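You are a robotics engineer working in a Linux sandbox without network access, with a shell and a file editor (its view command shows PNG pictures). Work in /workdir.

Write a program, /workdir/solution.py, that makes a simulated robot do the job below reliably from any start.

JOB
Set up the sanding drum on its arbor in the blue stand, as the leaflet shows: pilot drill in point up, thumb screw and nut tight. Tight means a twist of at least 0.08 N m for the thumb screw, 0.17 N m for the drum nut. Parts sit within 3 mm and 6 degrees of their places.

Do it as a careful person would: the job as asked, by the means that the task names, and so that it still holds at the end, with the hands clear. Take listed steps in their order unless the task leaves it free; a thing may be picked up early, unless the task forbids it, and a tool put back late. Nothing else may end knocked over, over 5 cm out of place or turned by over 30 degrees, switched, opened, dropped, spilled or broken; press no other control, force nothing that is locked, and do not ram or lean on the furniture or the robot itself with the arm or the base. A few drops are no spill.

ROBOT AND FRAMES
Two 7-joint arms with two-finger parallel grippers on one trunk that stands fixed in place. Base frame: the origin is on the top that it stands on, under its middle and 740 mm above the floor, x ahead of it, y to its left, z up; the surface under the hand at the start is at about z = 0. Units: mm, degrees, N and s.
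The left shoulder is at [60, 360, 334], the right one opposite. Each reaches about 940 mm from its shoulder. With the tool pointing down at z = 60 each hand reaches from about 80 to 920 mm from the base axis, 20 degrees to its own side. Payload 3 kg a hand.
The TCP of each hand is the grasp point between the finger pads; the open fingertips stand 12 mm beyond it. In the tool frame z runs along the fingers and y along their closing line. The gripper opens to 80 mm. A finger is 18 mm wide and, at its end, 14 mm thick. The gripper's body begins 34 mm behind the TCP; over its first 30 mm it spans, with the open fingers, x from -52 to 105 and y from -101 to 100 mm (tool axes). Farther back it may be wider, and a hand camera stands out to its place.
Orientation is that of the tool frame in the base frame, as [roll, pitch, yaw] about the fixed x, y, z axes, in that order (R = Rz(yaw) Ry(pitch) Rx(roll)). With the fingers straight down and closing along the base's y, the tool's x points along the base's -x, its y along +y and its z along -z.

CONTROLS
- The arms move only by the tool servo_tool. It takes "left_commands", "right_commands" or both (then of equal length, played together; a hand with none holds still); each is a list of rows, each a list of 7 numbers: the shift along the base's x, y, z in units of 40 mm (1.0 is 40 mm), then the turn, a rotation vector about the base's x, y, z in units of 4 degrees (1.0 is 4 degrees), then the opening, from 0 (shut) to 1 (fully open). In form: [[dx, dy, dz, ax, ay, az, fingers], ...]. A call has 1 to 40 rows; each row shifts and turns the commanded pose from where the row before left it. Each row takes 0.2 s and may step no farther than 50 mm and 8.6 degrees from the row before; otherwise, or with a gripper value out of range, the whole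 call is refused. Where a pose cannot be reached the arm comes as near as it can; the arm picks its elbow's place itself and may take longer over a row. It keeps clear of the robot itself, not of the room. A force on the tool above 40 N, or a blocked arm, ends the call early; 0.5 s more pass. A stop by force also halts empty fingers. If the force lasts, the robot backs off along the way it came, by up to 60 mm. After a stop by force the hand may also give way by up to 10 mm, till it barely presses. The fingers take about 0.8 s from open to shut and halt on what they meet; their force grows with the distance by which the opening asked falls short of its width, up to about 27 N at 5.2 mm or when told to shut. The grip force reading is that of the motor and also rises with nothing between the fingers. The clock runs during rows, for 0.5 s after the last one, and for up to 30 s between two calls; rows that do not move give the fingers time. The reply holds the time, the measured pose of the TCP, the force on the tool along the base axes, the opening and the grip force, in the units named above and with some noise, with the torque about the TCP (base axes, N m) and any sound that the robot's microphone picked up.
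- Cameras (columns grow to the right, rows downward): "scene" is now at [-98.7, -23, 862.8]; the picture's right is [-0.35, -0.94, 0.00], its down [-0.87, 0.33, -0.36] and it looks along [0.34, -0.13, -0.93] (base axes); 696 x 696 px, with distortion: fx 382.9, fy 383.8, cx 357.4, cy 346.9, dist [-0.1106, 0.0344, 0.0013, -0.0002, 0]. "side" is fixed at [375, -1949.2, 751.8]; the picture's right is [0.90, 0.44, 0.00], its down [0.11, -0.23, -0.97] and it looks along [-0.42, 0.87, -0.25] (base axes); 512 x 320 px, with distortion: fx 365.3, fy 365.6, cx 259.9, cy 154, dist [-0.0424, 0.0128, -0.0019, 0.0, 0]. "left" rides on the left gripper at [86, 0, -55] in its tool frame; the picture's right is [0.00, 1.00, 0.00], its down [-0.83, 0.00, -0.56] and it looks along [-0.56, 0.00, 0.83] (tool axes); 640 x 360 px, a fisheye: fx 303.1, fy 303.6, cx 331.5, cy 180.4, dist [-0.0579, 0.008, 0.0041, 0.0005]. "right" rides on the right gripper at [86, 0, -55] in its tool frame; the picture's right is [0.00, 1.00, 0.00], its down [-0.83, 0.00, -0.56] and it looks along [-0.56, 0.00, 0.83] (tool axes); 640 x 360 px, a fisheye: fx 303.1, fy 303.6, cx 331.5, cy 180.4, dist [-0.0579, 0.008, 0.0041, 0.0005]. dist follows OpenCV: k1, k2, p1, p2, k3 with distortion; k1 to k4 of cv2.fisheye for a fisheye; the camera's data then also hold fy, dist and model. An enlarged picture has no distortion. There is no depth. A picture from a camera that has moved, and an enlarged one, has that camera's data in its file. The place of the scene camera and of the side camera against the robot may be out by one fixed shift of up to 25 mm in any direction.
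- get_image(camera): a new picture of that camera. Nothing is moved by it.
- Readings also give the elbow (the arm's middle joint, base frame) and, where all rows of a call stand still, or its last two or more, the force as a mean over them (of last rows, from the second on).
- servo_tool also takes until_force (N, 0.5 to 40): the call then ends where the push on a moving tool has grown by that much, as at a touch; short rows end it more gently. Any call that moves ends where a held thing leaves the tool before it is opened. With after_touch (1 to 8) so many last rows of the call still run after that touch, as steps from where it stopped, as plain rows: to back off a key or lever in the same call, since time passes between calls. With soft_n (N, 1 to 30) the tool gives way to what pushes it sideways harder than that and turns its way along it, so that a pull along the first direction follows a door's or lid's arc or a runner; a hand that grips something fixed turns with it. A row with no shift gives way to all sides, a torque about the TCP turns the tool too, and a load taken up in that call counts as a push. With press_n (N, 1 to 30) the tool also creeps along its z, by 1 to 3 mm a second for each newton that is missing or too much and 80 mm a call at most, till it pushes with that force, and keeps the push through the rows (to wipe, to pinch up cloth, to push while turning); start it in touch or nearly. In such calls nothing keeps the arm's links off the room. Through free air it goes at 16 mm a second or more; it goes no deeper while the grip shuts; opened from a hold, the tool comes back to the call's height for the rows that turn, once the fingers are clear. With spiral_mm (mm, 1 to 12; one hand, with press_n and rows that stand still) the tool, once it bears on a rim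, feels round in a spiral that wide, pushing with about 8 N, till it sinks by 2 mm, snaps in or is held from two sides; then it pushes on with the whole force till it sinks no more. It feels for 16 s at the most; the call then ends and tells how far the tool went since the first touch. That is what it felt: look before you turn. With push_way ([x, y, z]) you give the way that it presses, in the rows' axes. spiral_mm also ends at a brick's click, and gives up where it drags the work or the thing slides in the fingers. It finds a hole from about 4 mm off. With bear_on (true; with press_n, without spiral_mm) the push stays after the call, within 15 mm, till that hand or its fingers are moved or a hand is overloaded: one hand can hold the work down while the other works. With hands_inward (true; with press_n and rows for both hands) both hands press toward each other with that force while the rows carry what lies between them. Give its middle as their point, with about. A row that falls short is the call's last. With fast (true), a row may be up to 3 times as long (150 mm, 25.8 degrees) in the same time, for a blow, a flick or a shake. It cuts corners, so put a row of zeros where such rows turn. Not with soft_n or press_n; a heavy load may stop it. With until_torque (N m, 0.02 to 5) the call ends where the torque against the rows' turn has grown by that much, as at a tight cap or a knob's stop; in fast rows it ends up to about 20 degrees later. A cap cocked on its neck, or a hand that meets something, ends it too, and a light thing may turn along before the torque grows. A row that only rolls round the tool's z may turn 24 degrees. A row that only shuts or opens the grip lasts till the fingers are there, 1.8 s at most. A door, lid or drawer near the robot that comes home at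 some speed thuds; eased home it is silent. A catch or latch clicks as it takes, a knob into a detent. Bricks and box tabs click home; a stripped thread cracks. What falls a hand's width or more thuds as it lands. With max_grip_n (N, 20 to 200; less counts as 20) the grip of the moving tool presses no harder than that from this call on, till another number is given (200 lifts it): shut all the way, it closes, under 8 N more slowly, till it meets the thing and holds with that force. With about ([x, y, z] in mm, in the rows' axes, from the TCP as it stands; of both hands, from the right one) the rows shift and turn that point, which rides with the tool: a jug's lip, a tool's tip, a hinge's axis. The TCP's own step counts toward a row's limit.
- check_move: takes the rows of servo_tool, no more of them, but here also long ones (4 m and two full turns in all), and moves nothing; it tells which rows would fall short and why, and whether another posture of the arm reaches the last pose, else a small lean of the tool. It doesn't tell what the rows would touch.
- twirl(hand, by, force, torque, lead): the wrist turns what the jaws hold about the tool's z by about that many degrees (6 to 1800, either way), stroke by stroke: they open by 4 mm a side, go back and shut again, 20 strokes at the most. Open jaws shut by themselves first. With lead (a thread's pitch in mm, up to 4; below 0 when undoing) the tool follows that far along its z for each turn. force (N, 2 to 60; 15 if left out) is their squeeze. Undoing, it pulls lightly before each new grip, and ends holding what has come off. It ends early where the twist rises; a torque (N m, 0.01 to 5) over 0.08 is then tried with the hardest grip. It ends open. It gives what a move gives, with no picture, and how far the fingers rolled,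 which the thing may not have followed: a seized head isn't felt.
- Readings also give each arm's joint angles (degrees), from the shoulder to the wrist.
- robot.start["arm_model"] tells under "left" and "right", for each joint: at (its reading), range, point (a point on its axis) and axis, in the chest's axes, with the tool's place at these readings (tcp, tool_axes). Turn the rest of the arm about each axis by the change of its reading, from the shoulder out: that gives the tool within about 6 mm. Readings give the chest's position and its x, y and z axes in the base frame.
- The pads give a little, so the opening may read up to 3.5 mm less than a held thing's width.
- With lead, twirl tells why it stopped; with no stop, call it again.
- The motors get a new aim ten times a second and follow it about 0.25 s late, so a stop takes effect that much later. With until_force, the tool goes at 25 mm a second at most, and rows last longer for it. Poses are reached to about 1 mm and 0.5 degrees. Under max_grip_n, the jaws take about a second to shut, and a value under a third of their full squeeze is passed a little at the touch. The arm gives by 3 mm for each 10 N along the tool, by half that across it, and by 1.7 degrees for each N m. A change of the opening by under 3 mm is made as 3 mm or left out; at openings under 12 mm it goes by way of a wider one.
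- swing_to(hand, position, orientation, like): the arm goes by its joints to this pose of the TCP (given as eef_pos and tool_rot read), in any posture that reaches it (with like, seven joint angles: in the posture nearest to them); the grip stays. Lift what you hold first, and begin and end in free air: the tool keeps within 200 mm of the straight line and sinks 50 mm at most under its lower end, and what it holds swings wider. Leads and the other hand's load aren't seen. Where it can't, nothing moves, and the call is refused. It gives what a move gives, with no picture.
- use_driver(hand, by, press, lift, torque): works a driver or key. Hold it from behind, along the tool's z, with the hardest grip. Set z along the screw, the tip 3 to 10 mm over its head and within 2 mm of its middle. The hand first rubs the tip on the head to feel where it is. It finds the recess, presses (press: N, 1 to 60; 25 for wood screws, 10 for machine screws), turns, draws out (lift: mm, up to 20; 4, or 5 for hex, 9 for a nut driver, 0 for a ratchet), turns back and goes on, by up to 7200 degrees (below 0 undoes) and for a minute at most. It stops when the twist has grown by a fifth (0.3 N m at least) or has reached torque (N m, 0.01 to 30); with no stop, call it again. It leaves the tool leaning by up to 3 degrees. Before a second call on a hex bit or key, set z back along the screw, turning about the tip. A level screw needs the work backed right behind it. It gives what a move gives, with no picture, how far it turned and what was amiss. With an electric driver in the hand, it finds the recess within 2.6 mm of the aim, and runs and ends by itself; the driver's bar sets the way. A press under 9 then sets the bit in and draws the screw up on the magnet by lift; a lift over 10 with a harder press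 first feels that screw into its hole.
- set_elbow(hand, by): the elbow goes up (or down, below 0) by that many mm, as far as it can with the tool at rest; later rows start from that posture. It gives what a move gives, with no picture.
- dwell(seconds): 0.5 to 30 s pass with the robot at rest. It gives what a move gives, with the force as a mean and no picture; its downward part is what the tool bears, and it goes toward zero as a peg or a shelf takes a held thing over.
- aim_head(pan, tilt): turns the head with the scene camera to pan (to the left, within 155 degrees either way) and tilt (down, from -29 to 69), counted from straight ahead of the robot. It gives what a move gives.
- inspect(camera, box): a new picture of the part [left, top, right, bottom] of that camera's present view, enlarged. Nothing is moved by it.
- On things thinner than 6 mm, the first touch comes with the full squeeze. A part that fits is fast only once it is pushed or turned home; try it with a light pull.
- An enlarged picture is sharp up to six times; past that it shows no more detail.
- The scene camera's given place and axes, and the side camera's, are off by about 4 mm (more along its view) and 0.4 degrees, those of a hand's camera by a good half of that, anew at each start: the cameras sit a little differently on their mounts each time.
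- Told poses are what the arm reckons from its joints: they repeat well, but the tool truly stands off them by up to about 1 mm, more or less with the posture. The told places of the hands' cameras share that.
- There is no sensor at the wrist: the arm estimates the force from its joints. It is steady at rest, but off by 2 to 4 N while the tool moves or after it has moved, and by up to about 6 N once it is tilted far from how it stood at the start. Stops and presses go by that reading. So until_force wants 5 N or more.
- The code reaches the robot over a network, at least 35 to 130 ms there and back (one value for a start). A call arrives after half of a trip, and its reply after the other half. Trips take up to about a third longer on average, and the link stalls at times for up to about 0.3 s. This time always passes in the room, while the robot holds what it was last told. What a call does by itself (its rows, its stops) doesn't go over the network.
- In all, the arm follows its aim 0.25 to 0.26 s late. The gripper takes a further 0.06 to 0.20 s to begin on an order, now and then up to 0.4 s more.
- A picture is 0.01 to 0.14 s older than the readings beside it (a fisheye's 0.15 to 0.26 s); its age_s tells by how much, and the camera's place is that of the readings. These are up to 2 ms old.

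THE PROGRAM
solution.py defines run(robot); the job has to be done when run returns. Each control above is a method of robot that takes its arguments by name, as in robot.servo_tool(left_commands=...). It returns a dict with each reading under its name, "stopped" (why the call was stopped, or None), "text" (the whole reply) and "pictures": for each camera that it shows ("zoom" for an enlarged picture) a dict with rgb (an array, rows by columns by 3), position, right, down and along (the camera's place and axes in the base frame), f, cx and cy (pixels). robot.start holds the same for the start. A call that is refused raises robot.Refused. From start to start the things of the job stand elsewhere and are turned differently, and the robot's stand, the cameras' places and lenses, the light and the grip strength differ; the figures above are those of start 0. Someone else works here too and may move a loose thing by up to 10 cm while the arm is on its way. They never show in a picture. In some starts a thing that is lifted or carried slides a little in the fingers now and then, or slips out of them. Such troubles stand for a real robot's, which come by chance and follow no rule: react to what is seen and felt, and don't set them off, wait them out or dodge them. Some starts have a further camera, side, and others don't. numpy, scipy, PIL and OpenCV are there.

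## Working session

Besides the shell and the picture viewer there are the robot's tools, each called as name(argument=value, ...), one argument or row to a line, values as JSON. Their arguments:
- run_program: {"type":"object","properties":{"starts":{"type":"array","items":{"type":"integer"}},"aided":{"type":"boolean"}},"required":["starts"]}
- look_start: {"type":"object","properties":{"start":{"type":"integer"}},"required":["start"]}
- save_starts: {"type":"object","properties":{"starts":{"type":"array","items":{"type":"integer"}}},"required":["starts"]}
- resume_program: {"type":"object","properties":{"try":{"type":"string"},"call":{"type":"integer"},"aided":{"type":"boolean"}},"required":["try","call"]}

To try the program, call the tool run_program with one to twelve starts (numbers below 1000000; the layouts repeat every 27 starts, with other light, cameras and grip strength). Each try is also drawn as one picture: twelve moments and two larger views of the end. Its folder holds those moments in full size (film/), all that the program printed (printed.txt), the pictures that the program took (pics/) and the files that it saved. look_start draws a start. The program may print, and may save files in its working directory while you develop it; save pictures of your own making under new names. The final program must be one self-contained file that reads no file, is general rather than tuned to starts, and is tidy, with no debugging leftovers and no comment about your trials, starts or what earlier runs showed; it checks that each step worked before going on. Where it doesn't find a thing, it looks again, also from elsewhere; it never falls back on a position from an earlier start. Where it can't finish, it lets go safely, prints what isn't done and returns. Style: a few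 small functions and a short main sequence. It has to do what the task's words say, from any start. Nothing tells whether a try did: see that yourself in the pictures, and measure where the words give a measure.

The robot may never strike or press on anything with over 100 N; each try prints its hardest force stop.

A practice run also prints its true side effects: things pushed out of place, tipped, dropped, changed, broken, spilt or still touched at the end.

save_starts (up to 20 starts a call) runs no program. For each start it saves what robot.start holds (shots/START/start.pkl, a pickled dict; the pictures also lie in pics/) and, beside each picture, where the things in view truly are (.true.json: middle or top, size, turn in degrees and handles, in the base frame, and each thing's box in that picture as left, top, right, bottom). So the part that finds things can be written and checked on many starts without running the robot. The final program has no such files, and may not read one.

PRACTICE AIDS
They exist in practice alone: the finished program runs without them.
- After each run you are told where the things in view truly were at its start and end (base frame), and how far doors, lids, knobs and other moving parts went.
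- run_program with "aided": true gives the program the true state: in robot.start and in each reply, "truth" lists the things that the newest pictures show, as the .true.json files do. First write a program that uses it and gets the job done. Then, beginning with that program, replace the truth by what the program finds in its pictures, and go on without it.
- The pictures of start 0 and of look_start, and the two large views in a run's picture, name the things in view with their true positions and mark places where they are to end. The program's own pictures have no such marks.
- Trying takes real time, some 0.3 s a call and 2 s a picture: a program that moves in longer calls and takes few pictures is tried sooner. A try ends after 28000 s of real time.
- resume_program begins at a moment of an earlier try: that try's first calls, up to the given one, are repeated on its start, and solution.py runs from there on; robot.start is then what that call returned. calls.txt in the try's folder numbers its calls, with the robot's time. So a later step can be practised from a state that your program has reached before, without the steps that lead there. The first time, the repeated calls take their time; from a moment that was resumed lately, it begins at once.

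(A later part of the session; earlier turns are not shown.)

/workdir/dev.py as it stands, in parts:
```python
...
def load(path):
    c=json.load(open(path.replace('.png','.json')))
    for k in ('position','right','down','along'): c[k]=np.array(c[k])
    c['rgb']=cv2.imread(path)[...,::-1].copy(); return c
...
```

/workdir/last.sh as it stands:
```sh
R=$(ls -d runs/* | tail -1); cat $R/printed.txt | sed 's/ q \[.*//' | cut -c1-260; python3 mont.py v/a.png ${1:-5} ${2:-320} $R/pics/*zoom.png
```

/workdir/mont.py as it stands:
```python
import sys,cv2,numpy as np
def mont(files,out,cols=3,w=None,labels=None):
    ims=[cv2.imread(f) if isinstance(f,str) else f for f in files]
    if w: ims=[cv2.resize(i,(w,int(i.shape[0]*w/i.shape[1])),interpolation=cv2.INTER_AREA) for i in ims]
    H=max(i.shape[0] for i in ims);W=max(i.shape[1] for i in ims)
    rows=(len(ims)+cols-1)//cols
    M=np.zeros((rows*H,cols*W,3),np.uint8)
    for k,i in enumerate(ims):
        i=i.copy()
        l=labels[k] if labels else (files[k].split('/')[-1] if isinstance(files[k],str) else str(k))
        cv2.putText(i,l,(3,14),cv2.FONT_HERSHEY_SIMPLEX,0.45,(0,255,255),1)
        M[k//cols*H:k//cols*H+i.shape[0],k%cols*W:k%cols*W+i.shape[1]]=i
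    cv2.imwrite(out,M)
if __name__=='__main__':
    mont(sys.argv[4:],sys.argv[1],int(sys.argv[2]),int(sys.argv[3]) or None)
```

View /workdir/v/a.png

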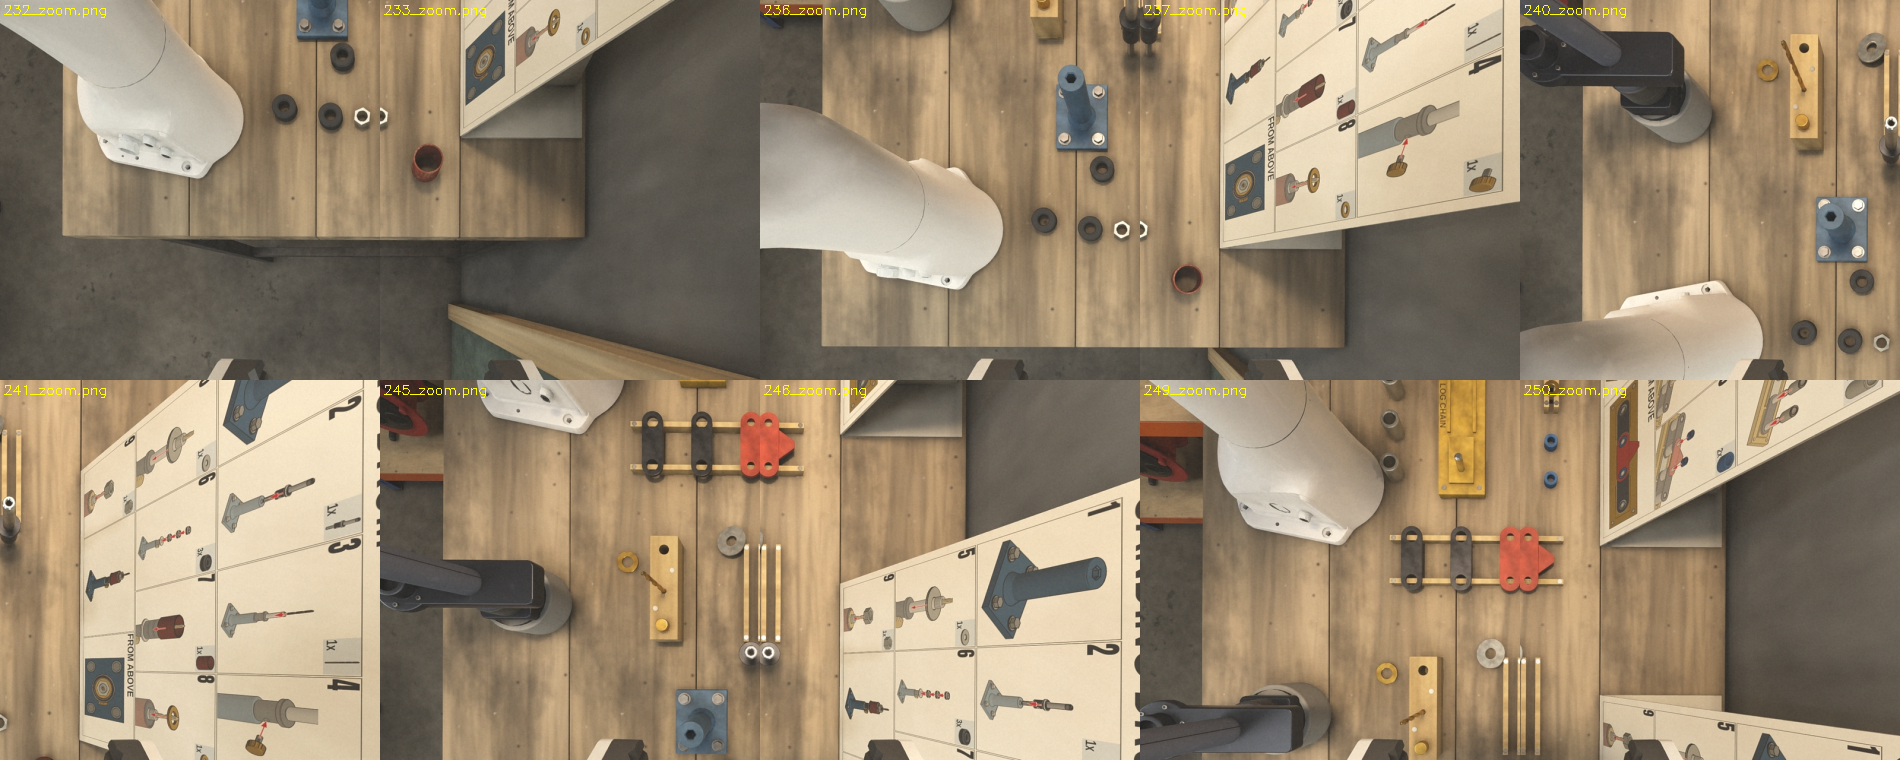

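View /workdir/start0/pics/000_scene.png

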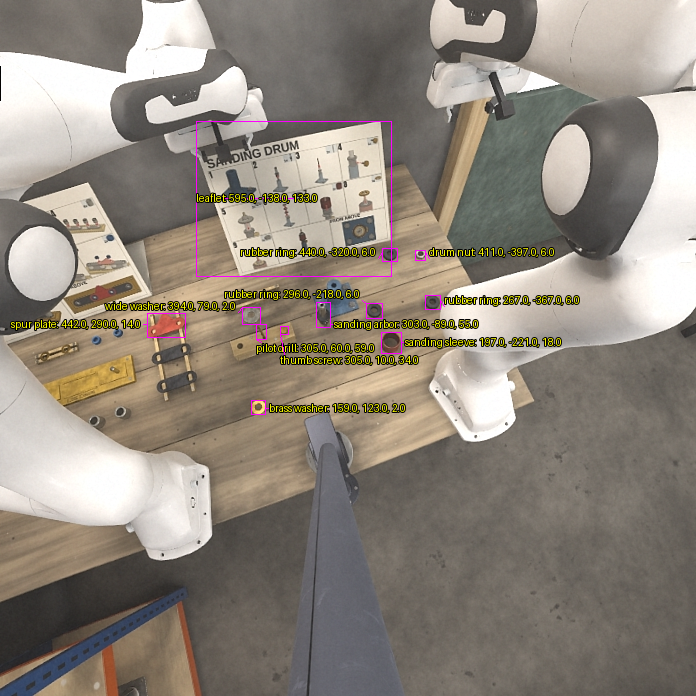

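```bash
cd /workdir && cat runs/013_start7/pics/236_zoom.json; echo; cat runs/013_start7/pics/235_right.json; echo; head -c 1500 runs/013_start7/printed.txt; echo; tail -30 runs/013_start7/calls.txt | cut -c1-200; cat shots/7/pics/000_scene.true.json | head -c 1500
```

```text
{"position": [329.2, -445.8, 422.8], "right": [1.0, 0.0008, 0.0019], "down": [0.0008, -1.0, 0.0014], "along": [0.0019, -0.0014, -1.0], "f": 453.8, "cx": 624.9, "cy": 480.0, "age_s": 0.219}
{"position": [329.2, -445.7, 422.8], "right": [1.0, 0.0008, 0.0019], "down": [0.0008, -1.0, 0.0015], "along": [0.0019, -0.0015, -1.0], "f": 303.1, "cx": 331.5, "cy": 180.4, "fy": 303.6, "dist": [-0.0579, 0.008, 0.0041, 0.0005], "model": "fisheye", "age_s": 0.248}
go [400. 300. 400.]  l 2.8 [399.1, 300.1, 400.2] [-179.9, 0.0, -180.0] F [-1.05, 0.69, 0.33] T [0.08, -0.02, -0.07] w 80.2 0.2 q [24.4, -40.1, -11.6, 144.7, -7.6, 75.0, 17.4]
go [ 400. -400.  400.]  r 4.6 [399.5, -400.0, 399.5] [-180.0, 0.0, -180.0] F [1.35, -0.94, -1.06] T [0.13, 0.12, -0.01] w 80.2 0.1 q [-16.5, -40.1, 7.9, 145.2, 5.3, 74.7, -11.9]
swing l 8.2 [129.5, 800.0, 399.8] [180.0, -0.2, -100.0] F [0.1, 1.9, -0.3] T [-0.02, -0.12, -0.07] w 80.2 0.1 q [-77.9, -20.1, -2.8, 129.8, -1.0, 70.5, -0.2]
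swing r 9.4 [420.4, -360.2, 300.5] [-179.9, 0.0, -180.0] F [-0.2, -0.1, 1.9] T [0.09, -0.05, -0.09] w 80.2 0.1 q [-4.7, -31.6, 4.5, 154.4, 2.8, 57.2, -2.3]
{'stopped': None, 'text': 'every row is in reach', 'every row is in reach': '', 'pictures': {}}
[267, -367, 14] 207 0:----- 15:-++-- 30:+++++ 45:+++++ 9 {'row 2: joint 2, 4 at its end (1 is at the sho', "row 1: the arm would meet the robot's body", 'row 1: joint 2, 4 at its end (1 is at the sho', "row 2: the arm would meet the robot's body"}
[172, -294, 14] 130 0:----- 15:----- 30:----- 45:----- 17 {"row 1: the arm would meet the robot's body", "row 3: the arm would meet the robot's body", "row 2: the arm would meet the robot's body", 'row 1: joint 2, 4 at its end (1 is at the sho', 'row 1: joint 4 at its end (1 is at the should'}
[80, -507, 14] 148 0:----- 15:----- 30:---+- 45:-+++- 17 {"row 1: the arm would meet the robot's body", 'row 1: joint 2, 4 at its end (1 is at the sho', "row 2: the arm would meet the robot's bo
216 22.8 s check_move
217 22.9 s check_move
218 22.9 s check_move
219 23.0 s check_move
220 23.0 s check_move
221 23.1 s check_move
222 23.1 s check_move
223 23.2 s check_move
224 23.2 s check_move
225 23.3 s check_move
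226 26.7 s servo_tool
227 26.8 s get_image
228 26.8 s inspect
229 26.9 s inspect
230 28.9 s servo_tool
231 29.0 s get_image
232 29.0 s inspect
233 29.1 s inspect
234 31.1 s servo_tool
235 31.1 s get_image
236 31.2 s inspect
237 31.3 s inspect
238 33.2 s servo_tool
239 33.3 s get_image
240 33.4 s inspect
241 33.4 s inspect
242 35.4 s servo_tool
243 35.5 s get_image
244 35.5 s inspect
245 35.6 s inspect
{"time_s": 0.0, "things": [{"name": "sanding arbor", "centre": [331.0, -81.0, 55.0], "size": [33.0, 33.0, 110.0], "yaw": 160.0, "tilt": 0, "foot_top_z": [0.0, 110.0], "box": [542, 389, 552, 420]}, {"name": "pilot drill", "centre": [205.0, 10.0, 59.0], "size": [6.0, 6.0, 110.0], "yaw": 90.0, "tilt": 0, "foot_top_z": [4.0, 114.0], "box": [514, 374, 518, 394]}, {"name": "wide washer", "centre": [301.0, 96.0, 8.0], "size": [47.0, 47.0, 3.0], "yaw": 82.0, "tilt": 16, "foot_top_z": [-1.0, 17.0], "box": [536, 395, 546, 399]}, {"name": "rubber ring", "centre": [287.0, -266.0, 6.0], "size": [38.0, 38.0, 12.0], "yaw": -37.0, "tilt": 0, "foot_top_z": [0.0, 12.0], "box": [516, 433, 529, 442]}, {"name": "rubber ring", "centre": [269.0, -359.0, 6.0], "size": [38.0, 38.0, 12.0], "yaw": -89.0, "tilt": 0, "foot_top_z": [0.0, 12.0], "box": [503, 445, 517, 455]}, {"name": "rubber ring", "centre": [197.0, -346.0, 6.0], "size": [38.0, 38.0, 12.0], "yaw": 131.0, "tilt": 0, "foot_top_z": [0.0, 12.0], "box": [481, 437, 494, 446]}, {"name": "sanding sleeve", "centre": [389.0, -437.0, 18.0], "size": [43.0, 43.0, 36.0], "yaw": 27.0, "tilt": 0, "foot_top_z": [0.0, 36.0], "box": [540, 462, 560, 483]}, {"name": "brass washer", "centre": [137.0, 65.0, 2.0], "size": [34.0, 34.0, 3.0], "yaw": 157.0, "tilt": 0, "foot_top_z": [0.0, 3.0], "box": [495, 390, 503, 395]}, {"name": "thumb screw", "centre": [205.0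, -40.0, 34.0], "size": [18.0, 18.0, 24.0], "yaw": 90.0, "tilt": 0, "foot_top_z": [22.0, 46.0]}, {"name":
```

```bash
cd /workdir && python3 mont.py v/a.png 4 480 shots/{3,6,9,10,11,13,15,16}/pics/000_scene.png
```

```text
(no output)
```

View /workdir/v/a.png

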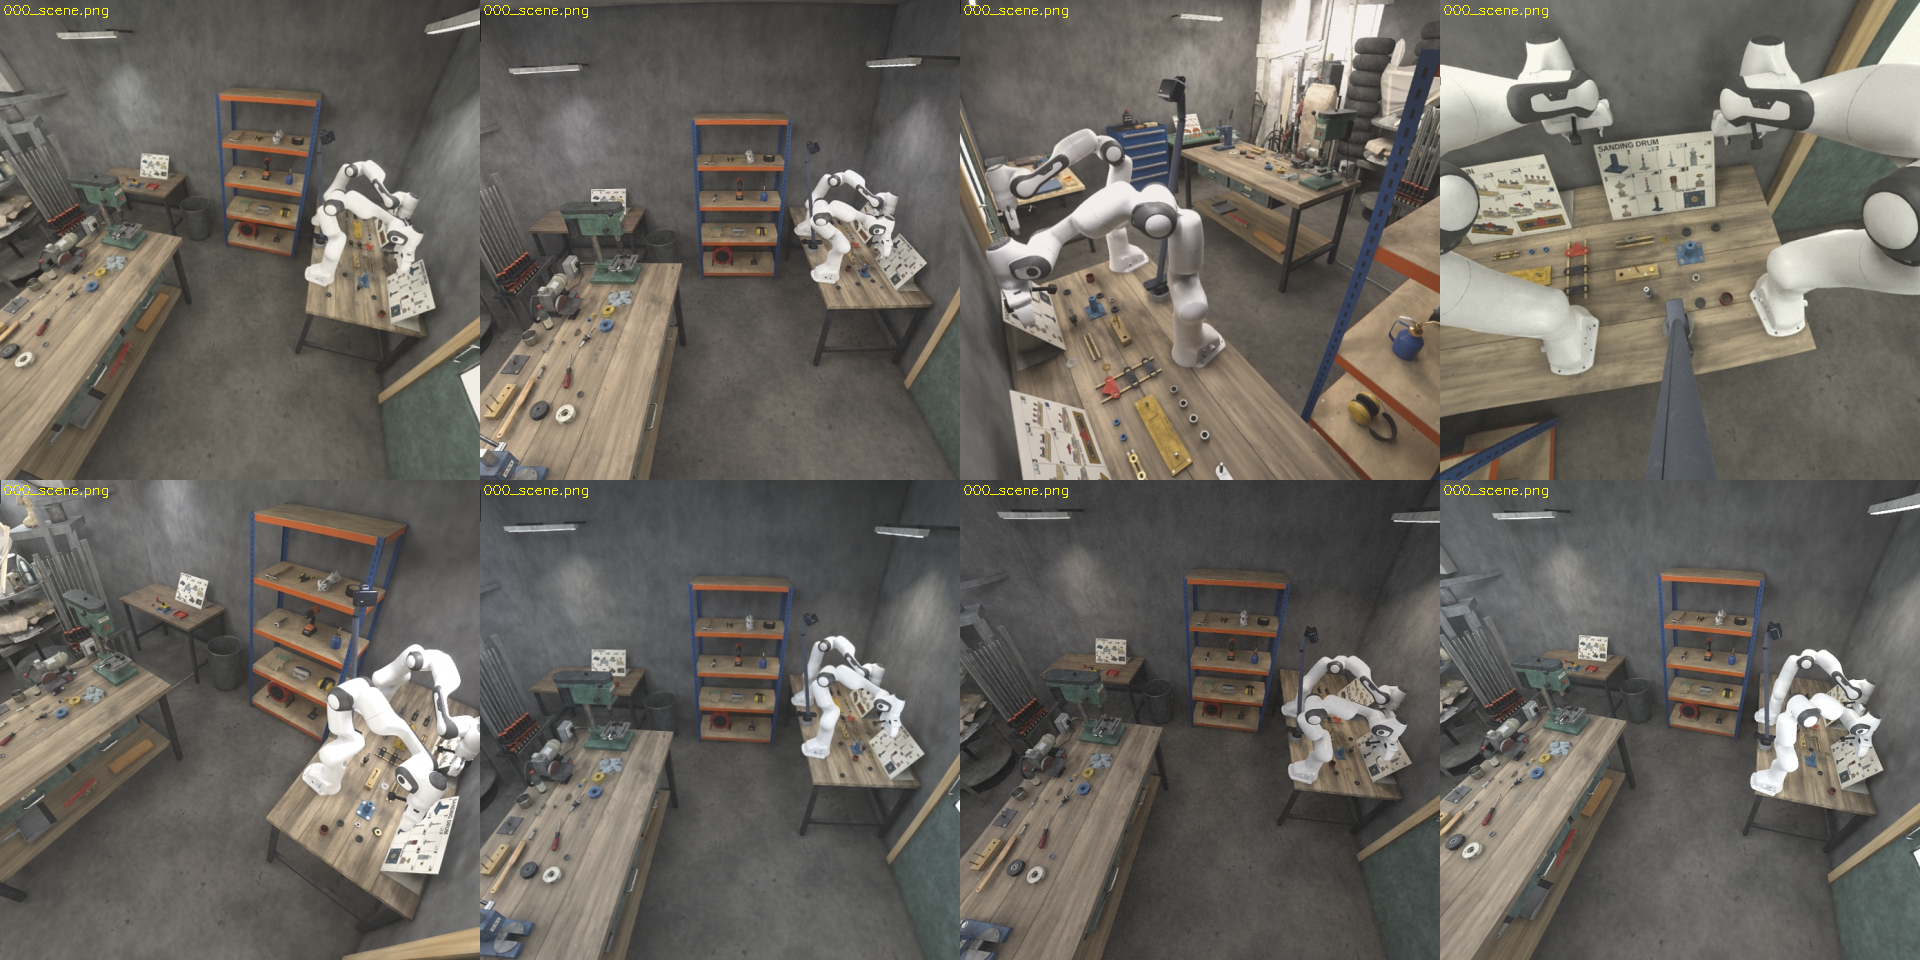

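```bash
cd /workdir && mkdir -p src && cat > src/a_base.py <<'EOF'
"""Set up the sanding drum on its arbor in the blue stand. Lengths in mm, angles in degrees, base frame."""
from dataclasses import dataclass, field

import cv2
import numpy as np
from scipy.ndimage import map_coordinates, maximum_filter
from scipy.spatial.transform import Rotation

X, Y, Z = np.eye(3)
SHOULDER = np.array([60.0, -360.0, 0.0])
FULL_OPENING = 80.0


class Failed(Exception):
    """A step did not work."""


# ---------------------------------------------------------------- geometry

def norm(v):
    return np.linalg.norm(v, axis=-1)


def unit(v):
    return v / norm(v)[..., None]


def wrap(angle, period=360):
    return (angle + period / 2) % period - period / 2


def turn(axis, angle):
    return Rotation.from_rotvec(np.asarray(axis) * angle, degrees=True).as_matrix()


def rotvec(matrix):
    return Rotation.from_matrix(matrix).as_rotvec(degrees=True)


def down(yaw, lean=0):
    """Fingers down, camera behind them as seen along yaw; lean swings the fingers toward the camera's side."""
    return turn(Z, yaw) @ np.diag([-1.0, 1, -1]) @ turn(Y, lean)


def bearing(v):
    return np.degrees(np.arctan2(v[1], v[0]))


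def at_height(p, z):
    return np.array([p[0], p[1], z], float)


# ---------------------------------------------------------------- the working hand and its camera

class View:
    """An enlarged picture with its pinhole camera."""

    def __init__(self, picture, tool):
        self.tool, self.f, self.middle = tool, picture["f"], np.array([picture["cx"], picture["cy"]])
        self.told_origin = np.array(picture["position"], float)
        self.told_axes = Rotation.from_matrix(np.array([picture[k] for k in ("right", "down", "along")]).T).as_matrix()
        self.rgb = np.asarray(picture["rgb"], np.uint8)
        self.correct(np.zeros(6))

    def correct(self, mount):
        """mount: the shift and the turn of the camera on its mount, in the tool's axes."""
        self.origin = self.told_origin + self.tool @ mount[:3]
        self.axes = turn(self.tool @ mount[3:], 1) @ self.told_axes

    def pixels(self, points):
        p = (points - self.origin) @ self.axes
        return self.middle + self.f * p[..., :2] / np.maximum(p[..., 2:], 1)

    def shows(self, points, margin=2):
        uv = self.pixels(points)
        return ((uv > margin) & (uv < np.array(self.rgb.shape[1::-1]) - 1 - margin)).all(-1)


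class Hand:
    """The right hand; p, R, width and force are its latest readings."""

    def __init__(self, robot):
        self.robot, self.opening, self.mount = robot, FULL_OPENING, np.zeros(6)
        self.lens = self.note(robot.get_image(camera="right"))["pictures"]["right"]
        self.eye = (np.array(self.lens["position"]) - self.p) @ self.R
        self.eye_axes = self.R.T @ np.array([self.lens[k] for k in ("right", "down", "along")]).T

    def note(self, reply):
        if "right_eef_pos" in reply:
            self.p = np.array(reply["right_eef_pos"], float)
            self.R = Rotation.from_euler("xyz", reply["right_tool_rot"], degrees=True).as_matrix()
            self.width, self.force = reply["right_grip_width"], np.array(reply["right_wrist_force"])
        return reply

    def rows(self, poses, start=None):
        p, R = start or (self.p, self.R)
        rows = []
        for p1, R1 in poses:
            rows.append([*((p1 - p) / 40), *(rotvec(R1 @ R.T) / 4), self.opening / FULL_OPENING])
            p, R = p1, R1
        return [[float(x) for x in row] for row in rows]

    def play(self, poses, rest=2, **options):
        """Runs through the poses and stands for so many rows; tells why it was stopped, if it was."""
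        rows = self.rows(poses) + self.rows([(self.p, self.R)]) * rest
        for first in range(0, len(rows), 40):
            stopped = self.note(self.robot.servo_tool(right_commands=rows[first:first + 40], **options))["stopped"]
            if stopped:
                return stopped

    def move(self, p, R=None, step=40, **options):
        return self.play(line((self.p, self.R), (p, self.R if R is None else R), step), **options)

    def swing(self, p, R, like, side="right"):
        angles = Rotation.from_matrix(R).as_euler("xyz", degrees=True)
        self.note(self.robot.swing_to(hand=side, position=[float(x) for x in p], orientation=angles.tolist(), like=like))

    def enlarge(self, box):
        picture = self.robot.inspect(camera="right", box=[int(x) for x in box])["pictures"]["zoom"]
        view = View(picture, self.R)
        view.correct(self.mount)
        return view

    def look(self, point, radius):
        """An enlarged picture of what lies within the radius of the point."""
        p = ((point - self.p) @ self.R - self.eye) @ self.eye_axes
        lens = self.lens
        matrix = np.array([[lens["f"], 0, lens["cx"]], [0, lens["fy"], lens["cy"]], [0, 0, 1]])
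        middle = cv2.fisheye.distortPoints((p[:2] / p[2]).reshape(1, 1, 2), matrix, np.array(lens["dist"], float))[0, 0]
        size = np.array(lens["rgb"].shape[1::-1])
        half = np.clip(lens["f"] * radius / norm(p), 40, size[1] / 2 - 1)
        middle = np.clip(middle, half, size - half)
        return self.enlarge([*(middle - half), *(middle + half)])


def line(start, end, step=40):
    """Poses along the straight way from one pose to another."""
    (p0, R0), (p1, R1) = start, end
    w = rotvec(R1 @ R0.T)
    n = int(max(norm(p1 - p0) / step, norm(w) / 8)) + 1
    return [(p0 + (p1 - p0) * k / n, turn(w, k / n) @ R0) for k in range(1, n + 1)]
EOF
cat > devlog.py <<'EOF'
"dev only: record views and truth"
import pickle,json,glob,numpy as np
def truth_for(robot):
    for s in range(27):
        try: d=pickle.load(open(f'/workdir/shots/{s}/start.pkl','rb'))
        except Exception: continue
        if np.abs(np.array(d['right_eef_pos'])-robot.start['right_eef_pos']).max()<3 and np.abs(np.array(d['left_eef_pos'])-robot.start['left_eef_pos']).max()<3:
            return s,things(s)
def things(s):
    T={}
    for f in glob.glob(f'/workdir/shots/{s}/pics/*.true.json'):
        for t in json.load(open(f))['things']: T[(t['name'],tuple(t['centre']))]=t
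    return list(T.values())
EOF
cat > solution.py <<'EOF'
import sys,time; sys.path.insert(0,'/workdir'); sys.path.insert(0,'/workdir/src')
from a_base import *
import devlog,pickle
def run(robot):
    t0=time.time()
    s,T=devlog.truth_for(robot)
    h=Hand(robot); D={'s':s,'survey':[],'cal':[]}
    def keep(k,v): D[k].append(dict(v.__dict__,rgb=cv2.imencode('.png',v.rgb)[1],p=h.p))
    h.swing([130,800,400],down(80),[-80,-10,0,125,0,65,0],'left')
    for y in (-660,-500,-340,-180,-20,140):
        if y==-660:
            h.move(at_height(h.p,max(h.p[2],350)),rest=0)
        st=h.move(np.array([330,y-41,330.]),down(-90,34))
        print(y,st,h.p.round(1))
        for box in ([137,48,346,257],[317,48,526,257]): keep('survey',h.enlarge(box))
    d=[t for t in T if t['name']=='pilot drill'][0]['centre']
    S=np.array([d[0]+50,d[1]-195,82.])
    h.move(at_height(S,260),down(-90))
    for yaw,lean,z in ((-90,0,150),(-90,34,170),(0,34,170),(0,0,150),(0,0,250),(90,0,150),(90,34,170)):
        R=down(yaw,lean); p=at_height(S,z)-(R[:,0]*[1,1,0])*(45 if lean else 0)
        st=h.move(p,R); print(yaw,lean,st,(h.p-p).round(1))
        keep('cal',h.look(S,26))
    pickle.dump(D,open(f'/workdir/data/d1_{s}.pkl','wb'))
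    print('real',t0%10000,time.time()-t0)
EOF
mkdir -p data
```

```text
(no output)
```

run_program(
  starts=[0,1,2,3,4,5],
)

```text
start 0: the program crashed; ended at 0 s after 1 calls; force stops 0; side effects: none; picture: runs/014_start0/film.png
truly, at the start (base frame, mm): sanding arbor middle [303.0, -89.0, 55.0], turned -177.0 degrees; pilot drill middle [305.0, 60.0, 59.0], turned 90.0 degrees; wide washer middle [394.0, 79.0, 2.0], turned 88.0 degrees; rubber ring middle [296.0, -218.0, 6.0], turned 103.0 degrees; rubber ring middle [267.0, -367.0, 6.0], turned -67.0 degrees; rubber ring middle [440.0, -320.0, 6.0], turned -71.0 degrees; sanding sleeve middle [197.0, -221.0, 18.0], turned -137.0 degrees; brass washer middle [159.0, 123.0, 2.0], turned -140.0 degrees; thumb screw middle [305.0, 10.0, 34.0], turned 90.0 degrees; drum nut middle [411.0, -397.0, 6.0], turned 86.0 degrees; leaflet middle [595.0, -138.0, 133.0], turned -94.0 degrees; spur plate middle [442.0, 290.0, 14.0], turned -90.0 degrees
truly, at the end (base frame, mm): sanding arbor middle [303.0, -89.0, 55.0], turned -177.0 degrees; pilot drill middle [305.0, 60.0, 59.0], turned 90.0 degrees; wide washer middle [394.0, 79.0, 2.0], turned 88.0 degrees; rubber ring middle [296.0, -218.0, 6.0], turned 103.0 degrees; rubber ring middle [267.0, -367.0, 6.0], turned -67.0 degrees; rubber ring middle [440.0, -320.0, 6.0], turned -71.0 degrees; sanding sleeve middle [197.0, -221.0, 18.0], turned -137.0 degrees; brass washer middle [159.0, 123.0, 2.0], turned -140.0 degrees; thumb screw middle [305.0, 10.0, 34.0], turned 90.0 degrees; drum nut middle [411.0, -397.0, 6.0], turned 86.0 degrees; leaflet middle [595.0, -138.0, 133.0], turned -94.0 degrees; spur plate middle [442.0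, 290.0, 14.0], turned -90.0 degrees
Traceback (most recent call last):
  File "solution.py", line 7, in run
    h=Hand(robot); D={'s':s,'survey':[],'cal':[]}
  File "/workdir/src/a_base.py", line 85, in __init__
    self.eye = (np.array(self.lens["position"]) - self.p) @ self.R
                                                  ^^^^^^
AttributeError: 'Hand' object has no attribute 'p'

start 1: the program crashed; ended at 0 s after 1 calls; force stops 0; side effects: none; picture: runs/014_start1/film.png
truly, at the start (base frame, mm): sanding arbor middle [444.0, 91.0, 55.0], turned 80.0 degrees; pilot drill middle [255.0, 110.0, 59.0], turned 90.0 degrees; wide washer middle [380.0, 202.0, 9.0], turned 95.0 degrees; rubber ring middle [181.0, -17.0, 6.0], turned 174.0 degrees; rubber ring middle [186.0, -200.0, 6.0], turned -121.0 degrees; rubber ring middle [435.0, -35.0, 6.0], turned 171.0 degrees; sanding sleeve middle [423.0, -224.0, 18.0], turned 160.0 degrees; brass washer middle [322.0, 44.0, 2.0], turned 156.0 degrees; thumb screw middle [255.0, 60.0, 34.0], turned 90.0 degrees; drum nut middle [396.0, -111.0, 6.0], turned 156.0 degrees; leaflet middle [586.0, -78.0, 133.0], turned -91.0 degrees; spur plate middle [392.0, 340.0, 14.0], turned -90.0 degrees; inner plate middle [305.0, 340.0, 14.0], turned -90.0 degrees
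truly, at the end (base frame, mm): sanding arbor middle [444.0, 91.0, 55.0], turned 80.0 degrees; pilot drill middle [255.0, 110.0, 59.0], turned 90.0 degrees; wide washer middle [380.0, 202.0, 9.0], turned 95.0 degrees; rubber ring middle [181.0, -17.0, 6.0], turned 174.0 degrees; rubber ring middle [186.0, -200.0, 6.0], turned -121.0 degrees; rubber ring middle [435.0, -35.0, 6.0], turned 171.0 degrees; sanding sleeve middle [423.0, -224.0, 18.0], turned 160.0 degrees; brass washer middle [322.0, 44.0, 2.0], turned 156.0 degrees; thumb screw middle [255.0, 60.0, 34.0], turned 90.0 degrees; drum nut middle [396.0, -111.0, 6.0], turned 156.0 degrees; leaflet middle [586.0, -78.0, 133.0], turned -91.0 degrees; spur plate middle [392.0, 340.0, 14.0], turned -90.0 degrees; inner plate middle [305.0, 340.0, 14.0], turned -90.0 degrees
Traceback (most recent call last):
  File "solution.py", line 7, in run
    h=Hand(robot); D={'s':s,'survey':[],'cal':[]}
  File "/workdir/src/a_base.py", line 85, in __init__
    self.eye = (np.array(self.lens["position"]) - self.p) @ self.R
                                                  ^^^^^^
AttributeError: 'Hand' object has no attribute 'p'

start 2: the program crashed; ended at 0 s after 1 calls; force stops 0; side effects: none; picture: runs/014_start2/film.png
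truly, at the start (base frame, mm): sanding arbor middle [275.0, -83.0, 55.0], turned 160.0 degrees; pilot drill middle [305.0, 60.0, 59.0], turned 90.0 degrees; wide washer middle [396.0, 136.0, 2.0], turned 81.0 degrees; rubber ring middle [292.0, -241.0, 6.0], turned -49.0 degrees; rubber ring middle [156.0, -154.0, 6.0], turned 82.0 degrees; rubber ring middle [440.0, -94.0, 6.0], turned 6.0 degrees; sanding sleeve middle [255.0, -146.0, 18.0], turned -97.0 degrees; brass washer middle [449.0, -197.0, 2.0], turned 118.0 degrees; thumb screw middle [305.0, 10.0, 34.0], turned 90.0 degrees; drum nut middle [433.0, -291.0, 6.0], turned -2.0 degrees; leaflet middle [616.0, -42.0, 133.0], turned -89.0 degrees; spur plate middle [442.0, 290.0, 14.0], turned -90.0 degrees; inner plate middle [355.0, 290.0, 14.0], turned -90.0 degrees
truly, at the end (base frame, mm): sanding arbor middle [275.0, -83.0, 55.0], turned 160.0 degrees; pilot drill middle [305.0, 60.0, 59.0], turned 90.0 degrees; wide washer middle [396.0, 136.0, 2.0], turned 81.0 degrees; rubber ring middle [292.0, -241.0, 6.0], turned -49.0 degrees; rubber ring middle [156.0, -154.0, 6.0], turned 82.0 degrees; rubber ring middle [440.0, -94.0, 6.0], turned 6.0 degrees; sanding sleeve middle [255.0, -146.0, 18.0], turned -97.0 degrees; brass washer middle [449.0, -197.0, 2.0], turned 118.0 degrees; thumb screw middle [305.0, 10.0, 34.0], turned 90.0 degrees; drum nut middle [433.0, -291.0, 6.0], turned -2.0 degrees; leaflet middle [616.0, -42.0, 133.0], turned -89.0 degrees; spur plate middle [442.0, 290.0, 14.0], turned -90.0 degrees; inner plate middle [355.0, 290.0, 14.0], turned -90.0 degrees
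Traceback (most recent call last):
  File "solution.py", line 7, in run
    h=Hand(robot); D={'s':s,'survey':[],'cal':[]}
  File "/workdir/src/a_base.py", line 85, in __init__
    self.eye = (np.array(self.lens["position"]) - self.p) @ self.R
                                                  ^^^^^^
AttributeError: 'Hand' object has no attribute 'p'

start 3: the program crashed; ended at 0 s after 1 calls; force stops 0; side effects: none; picture: runs/014_start3/film.png
truly, at the start (base frame, mm): sanding arbor middle [303.0, -436.0, 55.0], turned 99.0 degrees; pilot drill middle [305.0, -140.0, 59.0], turned 90.0 degrees; wide washer middle [545.0, -146.0, 2.0], turned 60.0 degrees; rubber ring middle [422.0, -465.0, 6.0], turned -88.0 degrees; rubber ring middle [214.0, -298.0, 6.0], turned -104.0 degrees; rubber ring middle [95.0, -528.0, 6.0], turned -144.0 degrees; sanding sleeve middle [455.0, -605.0, 18.0], turned -102.0 degrees; brass washer middle [398.0, -41.0, 2.0], turned 73.0 degrees; thumb screw middle [305.0, -190.0, 34.0], turned 90.0 degrees; drum nut middle [295.0, -546.0, 6.0], turned 2.0 degrees; leaflet middle [624.0, -456.0, 133.0], turned -95.0 degrees; spur plate middle [442.0, 90.0, 14.0], turned -90.0 degrees; inner plate middle [355.0, 90.0, 14.0], turned -90.0 degrees; lock collar middle [465.0, 217.0, 6.0], turned 90.0 degrees; inner plate middle [280.0, 90.0, 14.0], turned -90.0 degrees
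truly, at the end (base frame, mm): sanding arbor middle [303.0, -436.0, 55.0], turned 99.0 degrees; pilot drill middle [305.0, -140.0, 59.0], turned 90.0 degrees; wide washer middle [545.0, -146.0, 2.0], turned 60.0 degrees; rubber ring middle [422.0, -465.0, 6.0], turned -88.0 degrees; rubber ring middle [214.0, -298.0, 6.0], turned -104.0 degrees; rubber ring middle [95.0, -528.0, 6.0], turned -144.0 degrees; sanding sleeve middle [455.0, -605.0, 18.0], turned -102.0 degrees; brass washer middle [398.0, -41.0, 2.0], turned 73.0 degrees; thumb screw middle [305.0, -190.0, 34.0], turned 90.0 degrees; drum nut middle [295.0, -546.0, 6.0], turned 2.0 degrees; leaflet middle [624.0, -456.0, 133.0], turned -95.0 degrees; spur plate middle [442.0, 90.0, 14.0], turned -90.0 degrees; inner plate middle [355.0, 90.0, 14.0], turned -90.0 degrees; lock collar middle [465.0, 217.0, 6.0], turned 90.0 degrees; inner plate middle [280.0, 90.0, 14.0], turned -90.0 degrees
Traceback (most recent call last):
  File "solution.py", line 7, in run
    h=Hand(robot); D={'s':s,'survey':[],'cal':[]}
  File "/workdir/src/a_base.py", line 85, in __init__
    self.eye = (np.array(self.lens["position"]) - self.p) @ self.R
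                                                  ^^^^^^
AttributeError: 'Hand' object has no attribute 'p'

start 4: the program crashed; ended at 0 s after 1 calls; force stops 0; side effects: none; picture: runs/014_start4/film.png
truly, at the start (base frame, mm): sanding arbor middle [158.0, 140.0, 55.0], turned 63.0 degrees; pilot drill middle [255.0, 110.0, 59.0], turned 90.0 degrees; wide washer middle [324.0, 99.0, 2.0], turned 89.0 degrees; rubber ring middle [370.0, -307.0, 6.0], turned 147.0 degrees; rubber ring middle [115.0, -177.0, 6.0], turned 72.0 degrees; rubber ring middle [226.0, -194.0, 6.0], turned -153.0 degrees; sanding sleeve middle [376.0, -212.0, 18.0], turned -102.0 degrees; brass washer middle [301.0, -41.0, 13.0], turned -76.0 degrees; thumb screw middle [255.0, 60.0, 34.0], turned 90.0 degrees; drum nut middle [385.0, -79.0, 6.0], turned 100.0 degrees; leaflet middle [531.0, -102.0, 133.0], turned -89.0 degrees
truly, at the end (base frame, mm): sanding arbor middle [158.0, 140.0, 55.0], turned 63.0 degrees; pilot drill middle [255.0, 110.0, 59.0], turned 90.0 degrees; wide washer middle [324.0, 99.0, 2.0], turned 89.0 degrees; rubber ring middle [370.0, -307.0, 6.0], turned 147.0 degrees; rubber ring middle [115.0, -177.0, 6.0], turned 72.0 degrees; rubber ring middle [226.0, -194.0, 6.0], turned -153.0 degrees; sanding sleeve middle [376.0, -212.0, 18.0], turned -102.0 degrees; brass washer middle [301.0, -41.0, 13.0], turned -76.0 degrees; thumb screw middle [255.0, 60.0, 34.0], turned 90.0 degrees; drum nut middle [385.0, -79.0, 6.0], turned 100.0 degrees; leaflet middle [531.0, -102.0, 133.0], turned -89.0 degrees
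Traceback (most recent call last):
  File "solution.py", line 7, in run
    h=Hand(robot); D={'s':s,'survey':[],'cal':[]}
  File "/workdir/src/a_base.py", line 85, in __init__
    self.eye = (np.array(self.lens["position"]) - self.p) @ self.R
                                                  ^^^^^^
AttributeError: 'Hand' object has no attribute 'p'

start 5: the program crashed; ended at 0 s after 1 calls; force stops 0; side effects: none; picture: runs/014_start5/film.png
truly, at the start (base frame, mm): sanding arbor middle [148.0, 57.0, 55.0], turned -18.0 degrees; pilot drill middle [305.0, 60.0, 59.0], turned 90.0 degrees; wide washer middle [432.0, 137.0, 14.0], turned 97.0 degrees; rubber ring middle [480.0, -93.0, 6.0], turned -51.0 degrees; rubber ring middle [333.0, -344.0, 6.0], turned -149.0 degrees; rubber ring middle [401.0, -378.0, 6.0], turned 25.0 degrees; sanding sleeve middle [490.0, -186.0, 18.0], turned -8.0 degrees; brass washer middle [398.0, -241.0, 2.0], turned -85.0 degrees; thumb screw middle [305.0, 10.0, 34.0], turned 90.0 degrees; drum nut middle [344.0, -267.0, 6.0], turned -74.0 degrees; spur plate middle [442.0, 290.0, 14.0], turned -90.0 degrees; leaflet middle [639.0, -135.0, 133.0], turned -90.0 degrees; inner plate middle [355.0, 290.0, 14.0], turned -90.0 degrees; lock collar middle [465.0, 417.0, 6.0], turned 90.0 degrees; inner plate middle [280.0, 290.0, 14.0], turned -90.0 degrees
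truly, at the end (base frame, mm): sanding arbor middle [148.0, 57.0, 55.0], turned -18.0 degrees; pilot drill middle [305.0, 60.0, 59.0], turned 90.0 degrees; wide washer middle [432.0, 137.0, 14.0], turned 97.0 degrees; rubber ring middle [480.0, -93.0, 6.0], turned -51.0 degrees; rubber ring middle [333.0, -344.0, 6.0], turned -149.0 degrees; rubber ring middle [401.0, -378.0, 6.0], turned 25.0 degrees; sanding sleeve middle [490.0, -186.0, 18.0], turned -8.0 degrees; brass washer middle [398.0, -241.0, 2.0], turned -85.0 degrees; thumb screw middle [305.0, 10.0, 34.0], turned 90.0 degrees; drum nut middle [344.0, -267.0, 6.0], turned -74.0 degrees; spur plate middle [442.0, 290.0, 14.0], turned -90.0 degrees; leaflet middle [639.0, -135.0, 133.0], turned -90.0 degrees; inner plate middle [355.0, 290.0, 14.0], turned -90.0 degrees; lock collar middle [465.0, 417.0, 6.0], turned 90.0 degrees; inner plate middle [280.0, 290.0, 14.0], turned -90.0 degrees
Traceback (most recent call last):
  File "solution.py", line 7, in run
    h=Hand(robot); D={'s':s,'survey':[],'cal':[]}
  File "/workdir/src/a_base.py", line 85, in __init__
    self.eye = (np.array(self.lens["position"]) - self.p) @ self.R
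                                                  ^^^^^^
AttributeError: 'Hand' object has no attribute 'p'
```

```bash
ls /workdir/data
```

```text
(no output)
```

```bash
cd /workdir && python3 - <<'EOF'
s=open('src/a_base.py').read()
s=s.replace('''        self.lens = self.note(robot.get_image(camera="right"))["pictures"]["right"]
''','''        self.note(robot.dwell(seconds=0.5))
        self.lens = robot.get_image(camera="right")["pictures"]["right"]
''')
open('src/a_base.py','w').write(s)
EOF
```

```text
(no output)
```

run_program(
  starts=[11],
)

```text
start 11: the program ran to its end; ended at 33 s after 37 calls; force stops 0; side effects: none; picture: runs/015_start11/film.png
truly, at the start (base frame, mm): sanding arbor middle [169.0, -107.0, 55.0], turned 148.0 degrees; pilot drill middle [255.0, -190.0, 59.0], turned 90.0 degrees; wide washer middle [334.0, -173.0, 2.0], turned 113.0 degrees; rubber ring middle [344.0, -551.0, 6.0], turned 159.0 degrees; rubber ring middle [397.0, -460.0, 6.0], turned -18.0 degrees; rubber ring middle [227.0, -535.0, 6.0], turned -143.0 degrees; sanding sleeve middle [174.0, -627.0, 18.0], turned 73.0 degrees; brass washer middle [408.0, -466.0, 14.0], turned 40.0 degrees; thumb screw middle [255.0, -240.0, 34.0], turned 90.0 degrees; drum nut middle [305.0, -489.0, 6.0], turned -69.0 degrees; leaflet middle [582.0, -421.0, 133.0], turned -88.0 degrees; spur plate middle [392.0, 40.0, 14.0], turned -90.0 degrees; inner plate middle [305.0, 40.0, 14.0], turned -90.0 degrees; lock collar middle [415.0, 167.0, 6.0], turned 90.0 degrees; leaflet middle [589.0, 275.0, 133.0], turned -90.0 degrees; lock collar middle [415.0, 225.0, 6.0], turned 90.0 degrees
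truly, at the end (base frame, mm): sanding arbor middle [169.0, -107.0, 55.0], turned 148.0 degrees; wide washer middle [334.0, -173.0, 2.0], turned 113.0 degrees; rubber ring middle [344.0, -551.0, 6.0], turned 159.0 degrees; rubber ring middle [397.0, -460.0, 6.0], turned -18.0 degrees; rubber ring middle [227.0, -535.0, 6.0], turned -143.0 degrees; sanding sleeve middle [174.0, -627.0, 18.0], turned 73.0 degrees; brass washer middle [408.0, -466.0, 14.0], turned 40.0 degrees; thumb screw middle [255.0, -240.0, 34.0], turned 90.0 degrees; drum nut middle [305.0, -489.0, 6.0], turned -69.0 degrees; leaflet middle [589.0, 275.0, 133.0], turned -90.0 degrees; leaflet middle [582.0, -421.0, 133.0], turned -88.0 degrees; lock collar middle [415.0, 167.0, 6.0], turned 90.0 degrees; lock collar middle [415.0, 225.0, 6.0], turned 90.0 degrees; brass shim middle [415.0, 302.0, 13.0], turned 90.0 degrees; spur plate middle [392.0, 40.0, 14.0], turned -90.0 degrees; brass shim middle [415.0, 358.0, 13.0], turned 90.0 degrees
-660 None [ 329.2 -701.9  330. ]
-500 None [ 330.6 -540.9  329.8]
-340 None [ 329.7 -380.8  330.3]
-180 None [ 330.1 -221.1  330. ]
-20 None [329.8 -60.9 329.7]
140 None [330.6  98.8 331.1]
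-90 0 None [ 0.1  0.6 89.3]
-90 34 None [-0.2 35.4 65.2]
0 34 None [-0.4  0.1  0.5]
0 0 None [5.4 0.3 2.8]
0 0 None [  5.1   0.6 -91.4]
90 0 None [5.  0.7 8.2]
90 34 None [ 0.1  0.4 -0.4]
real 1350.586787700653 59.63461375236511
```

```bash
cd /workdir; sh last.sh 7 270 >/dev/null
```

```text
(no output)
```

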